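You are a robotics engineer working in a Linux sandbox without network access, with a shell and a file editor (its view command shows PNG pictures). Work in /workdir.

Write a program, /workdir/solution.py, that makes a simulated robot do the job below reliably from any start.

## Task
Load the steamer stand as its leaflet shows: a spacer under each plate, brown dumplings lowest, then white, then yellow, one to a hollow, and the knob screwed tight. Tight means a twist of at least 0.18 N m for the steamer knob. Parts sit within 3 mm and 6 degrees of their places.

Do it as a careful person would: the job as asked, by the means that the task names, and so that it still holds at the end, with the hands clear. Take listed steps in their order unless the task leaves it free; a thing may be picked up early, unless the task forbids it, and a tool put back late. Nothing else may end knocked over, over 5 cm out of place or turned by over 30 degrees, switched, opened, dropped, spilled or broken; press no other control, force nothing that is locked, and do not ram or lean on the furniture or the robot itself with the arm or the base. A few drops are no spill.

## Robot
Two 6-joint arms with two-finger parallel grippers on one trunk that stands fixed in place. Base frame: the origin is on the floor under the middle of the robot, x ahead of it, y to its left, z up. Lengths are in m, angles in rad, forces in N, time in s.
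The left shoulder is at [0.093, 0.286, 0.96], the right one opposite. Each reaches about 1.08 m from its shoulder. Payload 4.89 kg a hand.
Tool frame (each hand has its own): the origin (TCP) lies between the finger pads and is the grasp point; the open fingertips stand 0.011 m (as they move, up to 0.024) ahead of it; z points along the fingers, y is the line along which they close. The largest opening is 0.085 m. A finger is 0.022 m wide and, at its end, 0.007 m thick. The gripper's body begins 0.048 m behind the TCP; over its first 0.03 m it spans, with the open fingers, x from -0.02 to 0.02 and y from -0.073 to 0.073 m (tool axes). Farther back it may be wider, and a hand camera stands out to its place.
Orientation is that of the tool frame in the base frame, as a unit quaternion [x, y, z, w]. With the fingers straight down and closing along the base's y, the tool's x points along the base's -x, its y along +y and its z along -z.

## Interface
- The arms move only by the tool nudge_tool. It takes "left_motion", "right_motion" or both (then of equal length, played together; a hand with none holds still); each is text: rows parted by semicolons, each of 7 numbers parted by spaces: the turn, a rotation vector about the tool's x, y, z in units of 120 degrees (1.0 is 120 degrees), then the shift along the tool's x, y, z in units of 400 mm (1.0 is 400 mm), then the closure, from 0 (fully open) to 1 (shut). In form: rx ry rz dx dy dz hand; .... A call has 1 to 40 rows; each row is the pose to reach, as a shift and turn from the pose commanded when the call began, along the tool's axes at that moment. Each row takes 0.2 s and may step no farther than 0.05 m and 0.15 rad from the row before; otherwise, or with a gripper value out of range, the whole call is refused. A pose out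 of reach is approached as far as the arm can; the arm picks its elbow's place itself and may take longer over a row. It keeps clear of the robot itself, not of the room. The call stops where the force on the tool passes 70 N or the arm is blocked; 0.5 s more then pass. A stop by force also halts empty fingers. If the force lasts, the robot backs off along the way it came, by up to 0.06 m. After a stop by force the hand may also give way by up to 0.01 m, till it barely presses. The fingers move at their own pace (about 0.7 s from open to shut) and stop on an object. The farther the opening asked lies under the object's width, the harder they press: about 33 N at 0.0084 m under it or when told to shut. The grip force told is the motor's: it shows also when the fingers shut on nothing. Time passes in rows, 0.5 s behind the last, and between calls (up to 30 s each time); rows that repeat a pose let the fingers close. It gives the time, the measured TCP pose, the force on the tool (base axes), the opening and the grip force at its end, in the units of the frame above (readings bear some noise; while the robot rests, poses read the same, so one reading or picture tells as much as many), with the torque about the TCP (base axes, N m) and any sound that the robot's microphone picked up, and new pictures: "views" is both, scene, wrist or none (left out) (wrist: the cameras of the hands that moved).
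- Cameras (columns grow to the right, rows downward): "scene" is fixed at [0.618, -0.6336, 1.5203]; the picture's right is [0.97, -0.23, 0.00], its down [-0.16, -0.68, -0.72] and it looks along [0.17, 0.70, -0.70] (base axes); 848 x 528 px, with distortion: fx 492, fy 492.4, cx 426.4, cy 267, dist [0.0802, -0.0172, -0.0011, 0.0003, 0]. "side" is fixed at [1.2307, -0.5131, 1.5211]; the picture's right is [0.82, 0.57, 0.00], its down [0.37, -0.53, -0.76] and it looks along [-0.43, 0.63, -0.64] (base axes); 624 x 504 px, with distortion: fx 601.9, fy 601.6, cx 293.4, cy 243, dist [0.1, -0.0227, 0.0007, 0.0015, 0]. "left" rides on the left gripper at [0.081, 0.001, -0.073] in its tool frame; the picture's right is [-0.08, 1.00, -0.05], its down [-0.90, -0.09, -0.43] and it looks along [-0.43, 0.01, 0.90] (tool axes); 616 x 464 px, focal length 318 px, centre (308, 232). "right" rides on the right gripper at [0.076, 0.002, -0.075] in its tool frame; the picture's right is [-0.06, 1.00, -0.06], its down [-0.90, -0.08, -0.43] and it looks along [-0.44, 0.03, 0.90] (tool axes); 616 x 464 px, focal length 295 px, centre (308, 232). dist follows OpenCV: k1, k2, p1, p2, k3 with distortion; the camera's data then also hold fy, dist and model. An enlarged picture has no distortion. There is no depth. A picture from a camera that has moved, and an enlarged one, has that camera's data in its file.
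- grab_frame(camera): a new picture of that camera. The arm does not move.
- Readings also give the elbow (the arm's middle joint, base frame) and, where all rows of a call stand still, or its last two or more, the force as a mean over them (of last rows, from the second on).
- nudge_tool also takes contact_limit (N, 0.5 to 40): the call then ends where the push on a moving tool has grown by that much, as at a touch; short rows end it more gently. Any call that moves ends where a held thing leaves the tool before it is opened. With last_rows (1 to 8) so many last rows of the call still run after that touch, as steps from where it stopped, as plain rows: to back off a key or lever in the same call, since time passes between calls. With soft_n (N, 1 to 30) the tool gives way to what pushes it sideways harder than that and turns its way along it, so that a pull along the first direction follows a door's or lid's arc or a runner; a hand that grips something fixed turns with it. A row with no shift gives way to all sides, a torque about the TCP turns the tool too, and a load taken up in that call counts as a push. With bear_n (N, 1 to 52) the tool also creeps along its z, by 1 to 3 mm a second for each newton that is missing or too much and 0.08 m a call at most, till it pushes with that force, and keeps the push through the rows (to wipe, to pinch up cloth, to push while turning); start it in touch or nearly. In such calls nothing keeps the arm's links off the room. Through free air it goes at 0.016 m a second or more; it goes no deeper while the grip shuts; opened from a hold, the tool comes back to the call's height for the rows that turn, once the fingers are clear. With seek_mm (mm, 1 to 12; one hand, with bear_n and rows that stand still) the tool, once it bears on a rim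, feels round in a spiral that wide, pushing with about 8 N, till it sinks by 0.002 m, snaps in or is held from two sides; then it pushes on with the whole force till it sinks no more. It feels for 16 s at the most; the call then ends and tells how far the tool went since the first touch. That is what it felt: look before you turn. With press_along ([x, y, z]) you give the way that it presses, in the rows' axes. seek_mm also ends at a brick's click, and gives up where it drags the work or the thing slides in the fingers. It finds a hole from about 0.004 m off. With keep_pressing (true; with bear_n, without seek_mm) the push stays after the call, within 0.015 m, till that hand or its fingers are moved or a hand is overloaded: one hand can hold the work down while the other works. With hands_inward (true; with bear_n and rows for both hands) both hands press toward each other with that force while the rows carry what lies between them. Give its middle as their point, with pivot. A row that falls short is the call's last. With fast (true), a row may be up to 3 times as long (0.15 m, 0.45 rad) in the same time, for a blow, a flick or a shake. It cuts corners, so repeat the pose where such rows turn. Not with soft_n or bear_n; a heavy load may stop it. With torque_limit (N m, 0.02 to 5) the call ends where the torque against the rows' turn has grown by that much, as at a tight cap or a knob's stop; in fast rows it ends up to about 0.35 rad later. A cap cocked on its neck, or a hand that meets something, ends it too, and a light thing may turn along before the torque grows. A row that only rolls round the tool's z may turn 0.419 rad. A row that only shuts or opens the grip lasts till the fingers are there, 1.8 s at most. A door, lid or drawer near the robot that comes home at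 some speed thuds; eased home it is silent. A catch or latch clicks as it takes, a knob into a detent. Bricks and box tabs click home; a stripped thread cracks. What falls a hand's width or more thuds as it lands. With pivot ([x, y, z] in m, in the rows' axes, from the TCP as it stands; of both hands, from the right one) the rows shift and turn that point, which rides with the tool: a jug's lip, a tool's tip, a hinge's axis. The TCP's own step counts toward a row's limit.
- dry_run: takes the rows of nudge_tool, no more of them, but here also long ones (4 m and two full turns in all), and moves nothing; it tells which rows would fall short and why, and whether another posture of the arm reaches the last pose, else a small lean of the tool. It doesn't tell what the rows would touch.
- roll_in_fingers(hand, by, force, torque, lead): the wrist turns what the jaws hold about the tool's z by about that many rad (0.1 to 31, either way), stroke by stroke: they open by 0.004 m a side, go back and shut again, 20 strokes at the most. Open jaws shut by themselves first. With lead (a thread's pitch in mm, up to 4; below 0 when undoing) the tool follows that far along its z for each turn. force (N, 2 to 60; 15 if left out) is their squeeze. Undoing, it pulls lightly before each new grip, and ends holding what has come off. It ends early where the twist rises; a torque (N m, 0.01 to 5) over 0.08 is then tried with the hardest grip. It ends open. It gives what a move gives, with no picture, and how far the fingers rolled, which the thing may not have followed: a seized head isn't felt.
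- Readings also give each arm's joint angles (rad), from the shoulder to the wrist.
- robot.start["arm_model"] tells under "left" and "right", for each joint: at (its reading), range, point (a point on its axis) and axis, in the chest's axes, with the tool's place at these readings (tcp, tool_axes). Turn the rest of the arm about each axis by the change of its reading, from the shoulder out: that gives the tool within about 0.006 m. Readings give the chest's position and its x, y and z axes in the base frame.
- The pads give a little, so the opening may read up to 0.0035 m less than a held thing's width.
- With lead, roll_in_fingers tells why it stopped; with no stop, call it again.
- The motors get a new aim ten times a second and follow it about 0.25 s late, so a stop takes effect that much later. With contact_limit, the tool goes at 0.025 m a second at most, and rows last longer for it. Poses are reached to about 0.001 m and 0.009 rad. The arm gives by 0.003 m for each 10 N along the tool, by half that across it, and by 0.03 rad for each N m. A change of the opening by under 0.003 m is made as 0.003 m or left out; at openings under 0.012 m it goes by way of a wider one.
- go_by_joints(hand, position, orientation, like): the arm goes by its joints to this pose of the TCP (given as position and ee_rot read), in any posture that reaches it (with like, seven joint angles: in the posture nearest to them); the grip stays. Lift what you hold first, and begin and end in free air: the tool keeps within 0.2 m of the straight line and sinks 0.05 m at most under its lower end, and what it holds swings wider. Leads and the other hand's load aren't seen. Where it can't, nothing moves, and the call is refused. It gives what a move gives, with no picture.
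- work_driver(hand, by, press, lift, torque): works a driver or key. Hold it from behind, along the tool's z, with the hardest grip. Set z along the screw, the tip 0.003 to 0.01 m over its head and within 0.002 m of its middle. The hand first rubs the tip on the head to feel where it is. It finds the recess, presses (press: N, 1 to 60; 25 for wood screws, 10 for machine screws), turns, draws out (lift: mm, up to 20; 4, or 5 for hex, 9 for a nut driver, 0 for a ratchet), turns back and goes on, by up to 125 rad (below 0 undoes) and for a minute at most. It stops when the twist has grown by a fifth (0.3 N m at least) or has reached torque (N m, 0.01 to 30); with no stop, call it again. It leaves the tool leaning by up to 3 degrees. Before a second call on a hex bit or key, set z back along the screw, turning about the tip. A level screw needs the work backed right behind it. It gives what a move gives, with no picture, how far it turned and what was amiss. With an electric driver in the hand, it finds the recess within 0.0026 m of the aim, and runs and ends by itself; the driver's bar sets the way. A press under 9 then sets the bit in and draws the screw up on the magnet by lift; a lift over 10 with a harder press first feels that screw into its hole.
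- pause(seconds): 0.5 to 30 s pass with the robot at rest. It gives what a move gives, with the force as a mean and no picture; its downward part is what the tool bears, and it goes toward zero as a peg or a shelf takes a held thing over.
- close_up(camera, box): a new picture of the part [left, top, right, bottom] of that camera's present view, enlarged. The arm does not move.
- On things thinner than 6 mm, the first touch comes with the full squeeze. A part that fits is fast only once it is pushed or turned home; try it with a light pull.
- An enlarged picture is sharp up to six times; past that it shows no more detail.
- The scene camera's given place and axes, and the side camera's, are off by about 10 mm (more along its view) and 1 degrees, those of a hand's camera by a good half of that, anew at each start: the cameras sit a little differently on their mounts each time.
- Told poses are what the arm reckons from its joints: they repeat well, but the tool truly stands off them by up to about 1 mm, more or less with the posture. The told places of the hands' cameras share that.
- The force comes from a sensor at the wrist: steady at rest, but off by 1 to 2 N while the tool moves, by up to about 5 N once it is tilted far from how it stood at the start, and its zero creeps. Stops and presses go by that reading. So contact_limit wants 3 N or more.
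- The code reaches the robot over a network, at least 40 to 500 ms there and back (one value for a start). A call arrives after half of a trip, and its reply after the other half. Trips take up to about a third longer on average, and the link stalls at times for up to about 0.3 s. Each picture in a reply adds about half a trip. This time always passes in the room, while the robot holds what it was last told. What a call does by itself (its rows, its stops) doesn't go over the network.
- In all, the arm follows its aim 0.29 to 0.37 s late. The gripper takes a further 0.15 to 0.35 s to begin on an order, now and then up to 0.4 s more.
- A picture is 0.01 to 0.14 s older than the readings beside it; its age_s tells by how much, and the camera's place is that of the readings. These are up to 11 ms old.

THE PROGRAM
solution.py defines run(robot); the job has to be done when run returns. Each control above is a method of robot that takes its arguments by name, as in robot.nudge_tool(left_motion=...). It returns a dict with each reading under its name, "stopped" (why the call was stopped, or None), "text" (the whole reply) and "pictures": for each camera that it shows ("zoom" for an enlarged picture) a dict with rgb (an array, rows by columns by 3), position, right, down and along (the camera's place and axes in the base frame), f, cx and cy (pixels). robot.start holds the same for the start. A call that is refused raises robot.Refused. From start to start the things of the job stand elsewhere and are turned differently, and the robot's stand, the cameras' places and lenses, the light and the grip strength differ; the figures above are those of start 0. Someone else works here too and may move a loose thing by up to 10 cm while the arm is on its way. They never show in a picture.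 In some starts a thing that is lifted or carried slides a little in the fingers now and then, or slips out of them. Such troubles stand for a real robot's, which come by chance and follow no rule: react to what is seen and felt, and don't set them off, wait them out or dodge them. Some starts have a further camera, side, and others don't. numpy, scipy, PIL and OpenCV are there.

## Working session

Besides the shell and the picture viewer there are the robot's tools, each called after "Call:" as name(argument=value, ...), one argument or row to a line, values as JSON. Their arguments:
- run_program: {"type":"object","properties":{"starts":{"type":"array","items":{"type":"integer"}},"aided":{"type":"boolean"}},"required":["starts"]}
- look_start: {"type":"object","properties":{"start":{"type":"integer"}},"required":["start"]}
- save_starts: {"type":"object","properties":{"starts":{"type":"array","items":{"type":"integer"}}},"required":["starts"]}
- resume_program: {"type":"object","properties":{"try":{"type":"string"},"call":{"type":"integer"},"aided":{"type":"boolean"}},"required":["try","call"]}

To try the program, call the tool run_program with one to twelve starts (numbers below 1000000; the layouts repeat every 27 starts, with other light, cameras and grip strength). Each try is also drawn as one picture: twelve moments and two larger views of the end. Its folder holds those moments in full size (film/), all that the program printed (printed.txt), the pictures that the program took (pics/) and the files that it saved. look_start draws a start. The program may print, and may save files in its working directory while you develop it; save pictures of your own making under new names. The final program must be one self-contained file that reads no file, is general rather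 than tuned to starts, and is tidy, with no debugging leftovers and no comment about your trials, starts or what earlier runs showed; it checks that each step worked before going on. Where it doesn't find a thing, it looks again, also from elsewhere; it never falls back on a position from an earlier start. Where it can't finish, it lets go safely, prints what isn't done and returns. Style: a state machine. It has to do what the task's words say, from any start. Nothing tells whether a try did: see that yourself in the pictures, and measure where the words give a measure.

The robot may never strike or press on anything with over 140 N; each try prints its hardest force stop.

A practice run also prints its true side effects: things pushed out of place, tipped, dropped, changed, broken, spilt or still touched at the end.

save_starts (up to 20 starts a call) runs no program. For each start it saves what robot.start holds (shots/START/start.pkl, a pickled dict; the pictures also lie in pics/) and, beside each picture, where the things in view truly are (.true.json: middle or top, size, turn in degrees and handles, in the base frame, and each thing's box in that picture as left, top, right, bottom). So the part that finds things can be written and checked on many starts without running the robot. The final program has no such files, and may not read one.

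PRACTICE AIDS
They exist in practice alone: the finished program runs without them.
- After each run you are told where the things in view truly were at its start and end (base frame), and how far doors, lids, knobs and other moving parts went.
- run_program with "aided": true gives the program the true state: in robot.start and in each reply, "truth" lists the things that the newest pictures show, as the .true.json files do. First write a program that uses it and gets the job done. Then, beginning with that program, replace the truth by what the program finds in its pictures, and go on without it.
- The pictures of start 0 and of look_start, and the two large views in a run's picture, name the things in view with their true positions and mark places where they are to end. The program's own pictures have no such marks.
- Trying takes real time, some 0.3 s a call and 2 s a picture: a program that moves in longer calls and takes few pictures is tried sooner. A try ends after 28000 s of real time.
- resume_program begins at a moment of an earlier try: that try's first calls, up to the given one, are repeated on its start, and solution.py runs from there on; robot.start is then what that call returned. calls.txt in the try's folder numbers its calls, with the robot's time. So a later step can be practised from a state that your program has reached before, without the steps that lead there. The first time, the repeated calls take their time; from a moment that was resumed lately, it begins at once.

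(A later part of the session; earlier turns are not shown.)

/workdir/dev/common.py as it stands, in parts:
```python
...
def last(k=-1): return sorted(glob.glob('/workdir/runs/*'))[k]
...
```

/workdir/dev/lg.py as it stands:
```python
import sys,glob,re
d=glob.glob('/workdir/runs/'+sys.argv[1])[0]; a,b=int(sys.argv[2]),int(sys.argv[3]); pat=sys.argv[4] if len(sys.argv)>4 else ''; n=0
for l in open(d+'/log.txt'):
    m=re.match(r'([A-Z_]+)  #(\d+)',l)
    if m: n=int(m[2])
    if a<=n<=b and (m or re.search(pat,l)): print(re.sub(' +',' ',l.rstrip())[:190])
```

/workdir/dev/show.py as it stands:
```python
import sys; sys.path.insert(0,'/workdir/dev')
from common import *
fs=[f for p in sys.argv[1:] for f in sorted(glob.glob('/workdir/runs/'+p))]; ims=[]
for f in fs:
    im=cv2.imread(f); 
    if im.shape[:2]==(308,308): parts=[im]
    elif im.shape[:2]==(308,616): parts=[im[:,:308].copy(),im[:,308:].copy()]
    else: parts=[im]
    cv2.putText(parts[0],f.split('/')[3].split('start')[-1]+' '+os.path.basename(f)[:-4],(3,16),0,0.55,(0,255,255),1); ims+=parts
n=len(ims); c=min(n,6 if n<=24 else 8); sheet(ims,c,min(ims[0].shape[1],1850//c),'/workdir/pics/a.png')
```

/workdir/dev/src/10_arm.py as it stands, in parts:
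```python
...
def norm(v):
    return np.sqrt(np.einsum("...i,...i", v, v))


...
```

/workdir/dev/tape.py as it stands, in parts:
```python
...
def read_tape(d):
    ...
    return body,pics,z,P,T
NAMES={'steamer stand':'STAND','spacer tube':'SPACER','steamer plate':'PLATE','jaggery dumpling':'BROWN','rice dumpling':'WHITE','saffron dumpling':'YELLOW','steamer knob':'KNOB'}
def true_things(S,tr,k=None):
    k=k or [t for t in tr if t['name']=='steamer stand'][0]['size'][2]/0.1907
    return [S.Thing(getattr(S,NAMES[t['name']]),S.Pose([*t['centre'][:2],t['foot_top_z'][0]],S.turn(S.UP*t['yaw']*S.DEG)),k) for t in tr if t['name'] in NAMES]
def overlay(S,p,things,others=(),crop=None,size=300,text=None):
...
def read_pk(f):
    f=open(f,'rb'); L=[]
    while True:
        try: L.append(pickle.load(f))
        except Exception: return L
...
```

```bash
cd /workdir/dev && cat > t20.py <<'E'
# offsets of loaded dumplings as inspected
from tape import *
out={}
for d in [x for a in sys.argv[1:] for x in sorted(glob.glob('/workdir/runs/'+a))]:
    for f in read_pk(d+'/fits.pkl'):
        n=f['things'][0][0]
        if f['state']=='inspect' and 'dump' in n and f['q']>0.55:
            o=np.linalg.norm(f['out'][0][1]-f['things'][0][1])*1e3; out.setdefault(n[:2],[]).append((o,f['q']))
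            if o>2.3: print(d[-11:],f['k'],n[:2],'%.1f q%.2f'%(o,f['q']),end='; ')
print()
for k,v in out.items(): v=np.array(v); print(k,len(v),'off',np.round(np.percentile(v[:,0],[50,80,95,100]),1),'q',np.round(np.percentile(v[:,1],[0,5,50]),2))
E
python t20.py '028*' '031*' '032*'; python lg.py 032_start18 570 597 'whit|gap' | cut -c1-140;  python lg.py 032_start26 1105 1128 'yell|gap' | cut -c1-140
```

```text
028_start17 177 wh 2.9 q0.90; 028_start17 246 ye 2.4 q0.68; 028_start17 271 ye 2.3 q0.75; 032_start18 316 wh 4.5 q0.77; 032_start21 457 wh 3.1 q0.82; 032_start23 565 ye 2.4 q0.62; 032_start26 425 wh 5.0 q0.80; 
br 56 off [0.8 1.1 1.5 2.2] q [0.7  0.73 0.88]
wh 55 off [0.7 1.4 2.9 5. ] q [0.68 0.72 0.82]
ye 47 off [1.2 1.8 2.3 2.4] q [0.57 0.59 0.7 ]
PLAN #572 t=961.8
 right white dumpling [ 0.676 -0.151 0.765] att [ 20. -17. 1.] load cpu 0.9
APPROACH #572 t=961.8
 fit308 white q=0.90 at [ 0.6761 -0.1508 0.7652] moved [-0.1 -0.1 0. ] tilt 17.1 truth: d=[1.1 1.2 1.2] tilt=117
GRASP #575 t=971.3
 fit309 white q=0.86 at [ 0.6762 -0.1508 0.7652] moved [ 0. 0. -0.] tilt 17.1 truth: d=[1.2 1.2 1.2] tilt=117
 fit310 white q=0.82 at [ 0.6762 -0.1508 0.7652] moved [ 0.1 0.1 -0. ] tilt 17.1 truth: d=[1.2 1.2 1.2] tilt=117
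 fit311 white q=0.81 at [ 0.6761 -0.15 0.7897] moved [ 0. 0.4 -0.7] tilt 17.1 truth: d=[1.1 1. 0.7] tilt=117
 fit312 white q=0.85 at [ 0.6762 -0.1499 0.7893] moved [ 0.1 0.5 -1.1] tilt 16.2 truth: d=[1.2 1.1 0.3] tilt=117
 gap 28.9 squeeze 0.6 force [0.0, -0.8, -0.7] att [ 20.2 -17.2 0.8]
CARRY #585 t=982.2
 fit313 white q=0.72 at [ 0.8061 -0.0346 0.8936] moved [ 0.3 0.3 -0.8] tilt 0.3 truth: d=[1.1 0.4 1.6] tilt=133
 fit314 white q=0.75 at [ 0.8062 -0.0349 0.8933] moved [ 0.4 0. -1.1] tilt 1.4 truth: d=[1.2 0.1 1.3] tilt=133
 gap 28.9 squeeze 0.5 force [0.2, 0.2, 0.0] att [-29.4 0.1 0.2]
LOWER #590 t=986.5
 gap 28.9 squeeze 0.2 force [0.5, -0.2, 0.3] att [-29.4 0.1 0.2]
RELEASE #591 t=989.9
INSPECT #593 t=992.8
 fit316 white q=0.77 at [ 0.8106 -0.0338 0.8513] moved [ 4.4 1.3 -0. ] tilt 0.0 truth: d=[0.6 0.2 0.3] tilt=117
 !! Setback('the white dumpling is not seen in its place')
RECOVER #595 t=992.8
SURVEY #597 t=999.2
 fit320 white q=0.80 at [0.8197 0.0214 0.8513] moved [-1.2 0.8 -0. ] tilt 0.0 truth: d=[-0.3 0.4 0.3] tilt=0
 fit321 white q=0.85 at [0.7643 0.0358 0.8513] moved [-0.8 0.6 -0. ] tilt 0.0 truth: d=[ 0.3 0.8 -0.7] tilt=0
 fit322 white q=0.72 at [ 0.7495 -0.0204 0.8513] moved [-0.9 0.3 -0. ] tilt 0.0 truth: d=[-0.5 0.6 -0.7] tilt=0
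 fit323 white q=0.78 at [ 0.8103 -0.0335 0.8513] moved [ 4. 1.8 -0. ] tilt 0.0 truth: d=[0.3 0.5 0.3] tilt=117
 fit325 white q=0.62 at [ 0.9199 -0.3043 0.7678] moved [-1.1 0.7 0. ] tilt 0.0
 fit326 white q=0.68 at [ 0.8645 -0.1933 0.7678] moved [-1. 0.7 0. ] tilt 0.0
 fit327 white q=0.52 at [ 0.8029 -0.302 0.7678] moved [-1.1 0. 0. ] tilt 0.0
 fit328 white q=0.63 at [ 0.9628 -0.2196 0.7678] moved [-0.2 -0.1 0. ] tilt 0.0
 fit329 white q=0.38 at [1.1279 0.112 0.7641] moved [ 4.4 -9. 0. ] tilt 0.0
 fit330 white q=0.19 at [ 0.5579 -0.4315 0.7641] moved [-0.1 -0.5 0. ] tilt 0.0
 fit331 white q=0.21 at [ 1.1054 -0.2396 0.7641] moved [2.9 0.9 0. ] tilt 0.0
 fit338 white q=0.46 at [1.0244 0.2459 0.755 ] moved [ 4.4 -2.6 -9.1] tilt 111.3
 fit339 white q=0.45 at [1.0248 0.2442 0.7543] moved [ 0.3 -1.7 -0.7] tilt 113.5
 fit340 white q=0.49 at [1.0252 0.2412 0.7555] moved [-0.3 -1.2 -1. ] tilt 67.6
 fit341 white q=0.42 at [1.1232 0.1137 0.7671] moved [-0.3 -7.3 3.1] tilt 93.2
 fit342 white q=0.41 at [1.1234 0.1137 0.7671] moved [ 0.2 -0. -0. ] tilt 93.5
 fit343 white q=0.42 at [1.1241 0.1123 0.7678] moved [-1.9 1.4 0.4] tilt 86.0
 fit344 white q=0.27 at [ 0.5576 -0.4332 0.7586] moved [-0.4 -2.2 -5.5] tilt 85.9
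 fit345 white q=0.25 at [ 0.5578 -0.4333 0.7588] moved [ 0.2 -0.1 0.2] tilt 72.9
 fit346 white q=0.22 at [ 0.5576 -0.4328 0.7558] moved [-3.9 0.5 -2.5] tilt 100.2
 fit347 white q=0.30 at [ 1.1056 -0.2425 0.7619] moved [ 3.1 -2. -2.2] tilt 64.4
 fit348 white q=0.31 at [ 1.1056 -0.2425 0.762 ] moved [0. 0. 0.1] tilt 64.0
 fit349 white q=0.24 at [ 1.1052 -0.2426 0.7607] moved [ 3.3 -0.3 0.5] tilt 114.2
 fit350 white q=0.42 at [0.9584 0.2943 0.7663] moved [-18.1 -8.2 2.2] tilt 94.7
 fit351 white q=0.43 at [0.958 0.2943 0.7665] moved [-0.4 -0. 0.2] tilt 100.3
 fit352 white q=0.39 at [0.9592 0.2955 0.7674] moved [-2. -1.6 0.9] tilt 81.9
 fit353 white q=0.88 at [ 0.8101 -0.0329 0.852 ] moved [-1.4 2.1 -4.6] tilt 39.2 truth: d=[0.1 1.1 1. ] tilt=117
 fit354 white q=0.87 at [ 0.8101 -0.0329 0.852 ] moved [-0.1 -0. 0. ] tilt 38.6 truth: d=[0.1 1.1 1. ] tilt=117
 fit355 white q=0.87 at [ 0.8106 -0.034 0.8501] moved [-0.3 1.3 1.2] tilt 153.8 truth: d=[ 0.6 0. -0.9] tilt=117
 fit356 white q=0.30 at [0.7333 0.0142 0.8493] moved [ 2.8 -3.3 -7.2] tilt 59.9 truth: d=[-30.7 -20.8 -2.7] tilt=0
 fit357 white q=0.32 at [0.7333 0.014 0.8496] moved [ 0. -0.2 0.3] tilt 56.6 truth: d=[-30.7 -21. -2.4] tilt=0
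 fit358 white q=0.26 at [0.7314 0.0147 0.8469] moved [ 1.5 0. -0.4] tilt 127.7 truth: d=[-32.6 -20.3 -5.1] tilt=0
 fit359 white q=0.31 at [0.7983 0.0571 0.8513] moved [ 3.3 -3.9 -5.3] tilt 142.1
 fit360 white q=0.32 at [0.7982 0.0572 0.8514] moved [-0.1 0.1 0.1] tilt 141.4
 fit361 white q=0.33 at [0.7989 0.0555 0.8508] moved [-0.8 0.4 -3.6] tilt 38.0
 fit362 white q=0.35 at [ 0.8405 -0.0152 0.8472] moved [ 2. 6.3 -9.3] tilt 69.6 truth: d=[30.5 18.8 -3.8] tilt=117
 fit363 white q=0.37 at [ 0.8405 -0.0152 0.8471] moved [-0. -0.1 -0.1] tilt 71.7 truth: d=[30.5 18.8 -3.9] tilt=117
 fit364 white q=0.35 at [ 0.8388 -0.0145 0.8466] moved [ 1.8 -0.4 0.8] tilt 108.8 truth: d=[28.8 19.5 -4.4] tilt=117
 fit365 white q=0.29 at [ 0.7661 -0.0492 0.8489] moved [ 1.1 6.8 -7.7] tilt 38.6 truth: d=[ 16.1 -28.2 -3.1] tilt=0
 fit366 white q=0.28 at [ 0.7663 -0.0491 0.8487] moved [ 0.2 0.1 -0.2] tilt 40.2 truth: d=[ 16.3 -28.1 -3.3] tilt=0
 fit367 white q=0.25 at [ 0.7682 -0.0489 0.8465] moved [-0.3 -0.3 0.7] tilt 141.0 truth: d=[ 18.2 -27.9 -5.5] tilt=0
PLAN #1105 t=2390.1
 right yellow dumpling [ 0.8 -0.11 0.766] att [15. -0. 0.] load cpu 2.9
APPROACH #1105 t=2390.1
 fit786 yellow q=0.71 at [ 0.8007 -0.1098 0.7662] moved [0.4 0. 0. ] tilt 0.0
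GRASP #1109 t=2407.3
 fit787 yellow q=0.78 at [ 0.8006 -0.1098 0.7662] moved [-0.1 0.1 0. ] tilt 0.0
 fit788 yellow q=0.87 at [ 0.8005 -0.1097 0.7662] moved [-0.2 0.1 0. ] tilt 0.0
 fit789 yellow q=0.76 at [ 0.8006 -0.1095 0.7905] moved [ 0. 0.1 -0.3] tilt 0.1
 fit790 yellow q=0.78 at [ 0.8009 -0.1095 0.7899] moved [ 0.4 0.1 -0.9] tilt 2.4
 gap 33.1 squeeze 0.7 force [-0.8, 0.7, 0.2] att [15.1 0. 0.1]
CARRY #1117 t=2418.1
 fit791 yellow q=0.89 at [0.6806 0.0919 0.9501] moved [-0. 0.4 -0.3] tilt 0.3
 fit792 yellow q=0.87 at [0.6815 0.0926 0.9489] moved [ 0.9 1.1 -1.5] tilt 0.2
 gap 33.1 squeeze 1.5 force [-1.1, 0.3, 0.6] att [30.4 0.4 0.2]
LOWER #1123 t=2426.4
 gap 33.1 squeeze 0.6 force [-0.9, 0.6, 1.0] att [30.4 0.4 0.2]
RELEASE #1124 t=2428.9
INSPECT #1126 t=2432.2
 fit794 yellow q=0.12 at [0.7683 0.0921 0.9055] moved [ 0.8 0.6 -0. ] tilt 0.0
 fit795 yellow q=0.16 at [0.7248 0.1338 0.9055] moved [-0. 0.1 -0. ] tilt 0.0
 fit796 yellow q=0.50 at [0.6819 0.0904 0.9055] moved [-0.7 -0.6 -0. ] tilt 0.0
 fit797 yellow q=0.52 at [0.7264 0.0529 0.9055] moved [ 1.1 4.1 -0. ] tilt 0.0
 !! Setback('the yellow dumpling is not seen in its place')
RECOVER #1128 t=2432.2
```

```bash
cd /workdir/dev && python show.py '032_start26/f79[67]*' '032_start23/f565*' '028_start17/f246*' '028_start17/f271*' '028_start17/f177*'
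```

```text
(no output)
```

View /workdir/pics/a.png

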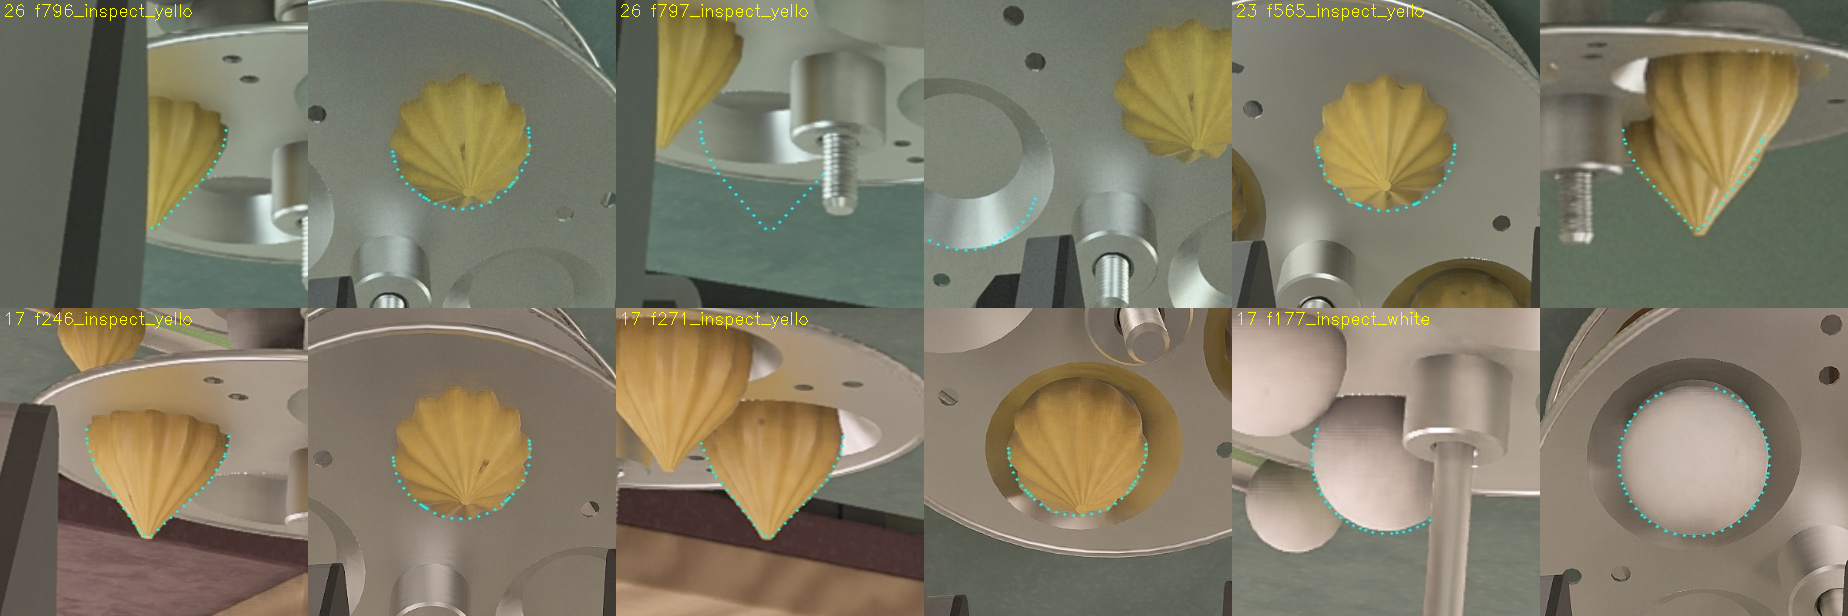

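```bash
cd /workdir/dev && cat > t21.py <<'E'
# true offsets of loaded dumplings from the hollows' middles, at the end of aided runs
from tape import *
out={}
for d in [x for a in sys.argv[1:] for x in sorted(glob.glob('/workdir/runs/'+a))]:
    tr=max([r['truth'] for n,_,_,r in read_tape(d)[-60:] if r.get('truth')][::-1],key=len)
    st=[t for t in tr if t['name']=='steamer stand'][0]; k=st['size'][2]/0.1907; H=[]
    for p in tr:
        if p['name']=='steamer plate' and np.linalg.norm(np.subtract(p['centre'],st['centre'])[:2])<0.004:
            H+=[np.array([p['centre'][0]+0.0437*k*np.cos(a),p['centre'][1]+0.0437*k*np.sin(a),p['foot_top_z'][0]+0.003*k]) for a in np.radians(p['yaw']+np.arange(4)*90)]
    for t in tr:
        if 'dumpling' in t['name'] and H:
            e=np.array(H)-[*t['centre'][:2],t['foot_top_z'][0]]; e=e[np.linalg.norm(e,axis=1).argmin()]*1e3; o=np.hypot(*e[:2])
            if np.linalg.norm(e)<12:
                out.setdefault(t['name'][:4],[]).append(o)
                if o>2.2 or t['tilt']>3: print(d[-11:],t['name'][:4],t['centre'],np.round(e,1),t['tilt'])
for k,v in out.items(): print(k,len(v),np.round(np.percentile(v,[50,80,95,100]),1))
E
python t21.py '028*' '031*' '032*'; python lg.py 028_start17 355 392 'whit.*q=0.[5-9]|gap|left|right|stand' | cut -c1-140 | tail -24; for r in ../runs/03[12]*; do awk '/^[A-Z_]+  #/{s=$1} s=="INSPECT" && /yellow q=0.[6-9].*truth/' $r/log.txt | sed 's/.*moved//'; done
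```

```text
028_start10 rice [0.758, -0.057, 0.859] [-1.9  1.1  0.1] 0
028_start11 rice [0.757, -0.044, 0.848] [-1.2  1.9  0.2] 0
028_start13 rice [0.841, -0.049, 0.853] [0.7 2.6 0.2] 0
/028_start4 jagg [0.72, 0.016, 0.795] [-0.3  0.4 -0.2] 180
/028_start4 rice [0.78, 0.004, 0.849] [-2.4 -1.4 -0.2] 0
/028_start4 rice [0.787, 0.061, 0.849] [ 1.4 -2.4 -0.2] 0
/028_start4 saff [0.724, 0.013, 0.901] [-2.4  0.4 -0.2] 0
031_start16 saff [0.741, -0.01, 0.901] [ 1.7  1.4 -0.2] 0
032_start18 rice [0.806, -0.037, 0.851] [ 0.4  0.7 11.8] 117
032_start21 rice [0.771, -0.1, 0.839] [-1.8  1.3 -0.2] 0
032_start21 rice [0.807, -0.142, 0.839] [-1.3 -1.8 -0.2] 0
jagg 56 [0.9 1.4 1.6 1.8]
rice 52 [1.3 1.8 2.4 2.8]
saff 12 [0.8 1.9 2.3 2.5]
LOWER #356 t=602.0
 gap 33.9 squeeze 1.3 force [-0.5, -0.8, 1.1] att [54.9 0.2 0.1]
RELEASE #357 t=605.9
INSPECT #359 t=609.0
 fit177 white q=0.90 at [ 0.7621 -0.0042 0.8669] moved [-1.1 -2.7 -0. ] tilt 0.0 truth: d=[ 0.1 0.8 -0.1] tilt=0
RECOVER #361 t=609.0
SURVEY #363 t=615.7
 fit178 stand+9 q=0.62 at [0.7551 0.0442 0.8521] moved [ 0. -0.6 -0. ] tilt 0.0 truth: d=[0.1 0.2 0.1] tilt=0
 fit179 stand+9 q=0.16 at [1.1679 0.2251 0.8521] moved [412.8 180.3 -0. ] tilt 0.0
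 fit180 stand+9 q=0.14 at [1.0993 0.4061 0.8521] moved [344.2 361.3 -0. ] tilt 0.0
 fit183 white q=0.77 at [0.7098 0.0365 0.8669] moved [ 1. 0.3 -0. ] tilt 0.0 truth: d=[-0.2 0.5 -0.1] tilt=0
 fit186 white q=0.84 at [ 0.7621 -0.0042 0.8669] moved [-1.1 -2. -0. ] tilt 0.0 truth: d=[ 0.1 0.8 -0.1] tilt=0
 fit190 white q=0.94 at [ 0.8816 -0.317 0.7707] moved [-0.4 -0. 0. ] tilt 0.0 truth: d=[ 0.6 -0. 0.7] tilt=0
 fit191 white q=0.87 at [ 0.853 -0.1087 0.7707] moved [-0.5 -0.2 0. ] tilt 0.0 truth: d=[0. 0.3 0.7] tilt=0
 [-0.5  0.  -0. ] tilt 0.0 truth: d=[ 0.5  0.4 -0.4] tilt=0
 [-1.5 -1.   0. ] tilt 0.0 truth: d=[0.4 0.1 0.6] tilt=0
 [-1.2 -1.9 -0. ] tilt 1.4 truth: d=[-0.4 -0.8  0.3] tilt=0
 [ 0.5  0.8 -0. ] tilt 0.1 truth: d=[ 0.8  0.2 -0.2] tilt=0
 [-0.9 -0.7 -0. ] tilt 0.2 truth: d=[-0.7  0.7 -0.5] tilt=0
```

```bash
cd /workdir/dev && cat > t22.py <<'E'
from tape import *
from scipy.spatial.transform import Rotation as Ro
out={}
for d in [x for a in sys.argv[1:] for x in sorted(glob.glob('/workdir/runs/'+a))]:
    F=read_pk(d+'/fits.pkl'); T=read_tape(d); last=None
    for f in F:
        n=f['things'][0][0]
        if f['state']=='carry' and 'dump' in n and abs(f['rows'][:,:6]).max()<0.02: last=f
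        if f['state']=='inspect' and 'dump' in n and f['q']>0.55 and last and np.linalg.norm((last['things'][0][1]-f['things'][0][1])[:2])<0.004:
            N=f['pics'][0]; calls=[t for t in T if N-8<t[0]<N and 'contact_limit' in t[2]]; _,_,kw,r=calls[-1]; h='left' if 'left_motion' in kw else 'right'
            A=Ro.from_quat(r[h+'_ee_rot']).as_matrix(); y=A[:,1]*(1,1,0); y/=np.linalg.norm(y); x=np.array([y[1],-y[0],0]); M=np.array([x,y,(0,0,1)])*1e3
            lean=np.degrees(np.arcsin(-A[2,0])); seat=f['things'][0][1]
            out.setdefault((n[:2],int(round(lean/8)*8)),[]).append(np.r_[(M@(f['out'][0][1]-seat))[:2],(M@(last['out'][0][1]-seat))[:2],(M@(last['out'][0][1]-last['things'][0][1]))]); last=None
for k in sorted(out):
    v=np.array(out[k]); v=v[np.hypot(v[:,0],v[:,1])<4]
    if len(v): print(k,len(v),'final',np.round(v[:,:2].mean(0),1),'+-',np.round(v[:,:2].std(0),1),'held',np.round(v[:,2:4].mean(0),1),'+-',np.round(v[:,2:4].std(0),1),'held-assumed',np.round(v[:,4:].mean(0),1),'final-held sd',np.round((v[:,:2]-v[:,2:4]).std(0),1))
print(np.round(np.array(out['wh',0])[:,:2],1).tolist())
E
python t22.py '028*' '031*' '032*'
```

```text
('br', -8) 15 final [-0.1 -0.3] +- [0.6 0.5] held [-0.4 -0.1] +- [0.5 0.6] held-assumed [0.1 0.1 0.1] final-held sd [0.6 0.8]
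('br', 0) 5 final [0.1 0.1] +- [0.7 0.6] held [-0.1  0.4] +- [1.  0.9] held-assumed [-0.2  0.2  0.4] final-held sd [0.7 1. ]
('br', 8) 33 final [-0.1 -0.1] +- [0.6 0.7] held [-0.3  0.1] +- [0.9 0.6] held-assumed [-0.1 -0.1  0.2] final-held sd [1.  0.9]
('br', 16) 2 final [-0.7 -0.6] +- [0.1 0.2] held [-1.3  0.1] +- [0.7 1. ] held-assumed [-0.4  0.1  0.7] final-held sd [0.7 0.8]
('br', 24) 1 final [0.5 0.3] +- [0. 0.] held [0.1 0.7] +- [0. 0.] held-assumed [ 0.5 -0.1 -0.2] final-held sd [0. 0.]
('wh', -8) 6 final [0.1 0.2] +- [0.6 0.4] held [-0.   0.4] +- [0.4 0.4] held-assumed [0.2 0.2 0. ] final-held sd [0.4 0.8]
('wh', 0) 38 final [-0.2  0. ] +- [0.8 0.6] held [-0.2  0. ] +- [0.9 0.6] held-assumed [0. 0. 0.] final-held sd [0.7 0.6]
('wh', 8) 7 final [1.1 0.2] +- [1.  0.7] held [0.3 0.8] +- [0.4 1.1] held-assumed [ 0.   0.2 -0.4] final-held sd [1.1 0.8]
('wh', 16) 1 final [-0.8  0.5] +- [0. 0.] held [-0.3  0. ] +- [0. 0.] held-assumed [-0.3 -0.2  0.7] final-held sd [0. 0.]
('wh', 24) 1 final [-0.7 -0.2] +- [0. 0.] held [-0.9 -0. ] +- [0. 0.] held-assumed [-0.6  0.1  0.5] final-held sd [0. 0.]
('ye', -16) 1 final [-0.2  0.2] +- [0. 0.] held [0.3 0.9] +- [0. 0.] held-assumed [-0.3  0.8  0.5] final-held sd [0. 0.]
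('ye', -8) 1 final [-0.3 -2.4] +- [0. 0.] held [-0.5  1.8] +- [0. 0.] held-assumed [-0.5  0.3  1.1] final-held sd [0. 0.]
('ye', 0) 35 final [-0.4 -0.2] +- [0.9 0.9] held [-0.3 -0.1] +- [0.9 0.7] held-assumed [-0.2 -0.1  0.3] final-held sd [0.8 1.2]
('ye', 8) 4 final [-0.9 -0.5] +- [0.8 0.8] held [-0.6 -0.6] +- [0.7 0.4] held-assumed [-0.3 -0.6  0.6] final-held sd [0.7 0.6]
('ye', 16) 5 final [-0.7  0.4] +- [0.8 0.6] held [-0.4  0.6] +- [0.5 0.4] held-assumed [-0.   0.1  0.2] final-held sd [0.5 0.6]
('ye', 24) 1 final [-1.6 -0.8] +- [0. 0.] held [-2.3  0.1] +- [0. 0.] held-assumed [-1.   0.2  0.8] final-held sd [0. 0.]
[[0.7, 0.3], [1.5, -0.8], [0.9, -1.0], [-0.9, -0.5], [-1.3, 0.5], [-0.0, -0.7], [-0.3, -0.3], [-0.1, 0.1], [-0.1, -0.3], [0.0, 0.3], [0.3, 1.9], [-2.8, -0.7], [0.8, -0.0], [-0.3, -0.4], [-0.5, 0.6], [-0.8, 0.4], [-1.1, -0.2], [0.5, -0.5], [-0.3, 1.8], [0.2, -0.2], [-0.2, -0.5], [-1.6, -0.1], [0.5, 0.4], [-1.3, -0.0], [-1.5, 0.3], [-0.5, 0.4], [0.6, 0.7], [0.2, 0.5], [-0.9, 0.8], [-0.7, 0.1], [3.2, 3.2], [1.0, -0.5], [-1.3, 0.1], [0.3, 0.3], [0.0, -0.5], [0.3, 0.0], [-0.1, 0.0], [0.6, -0.3], [-0.5, -0.4]]
```

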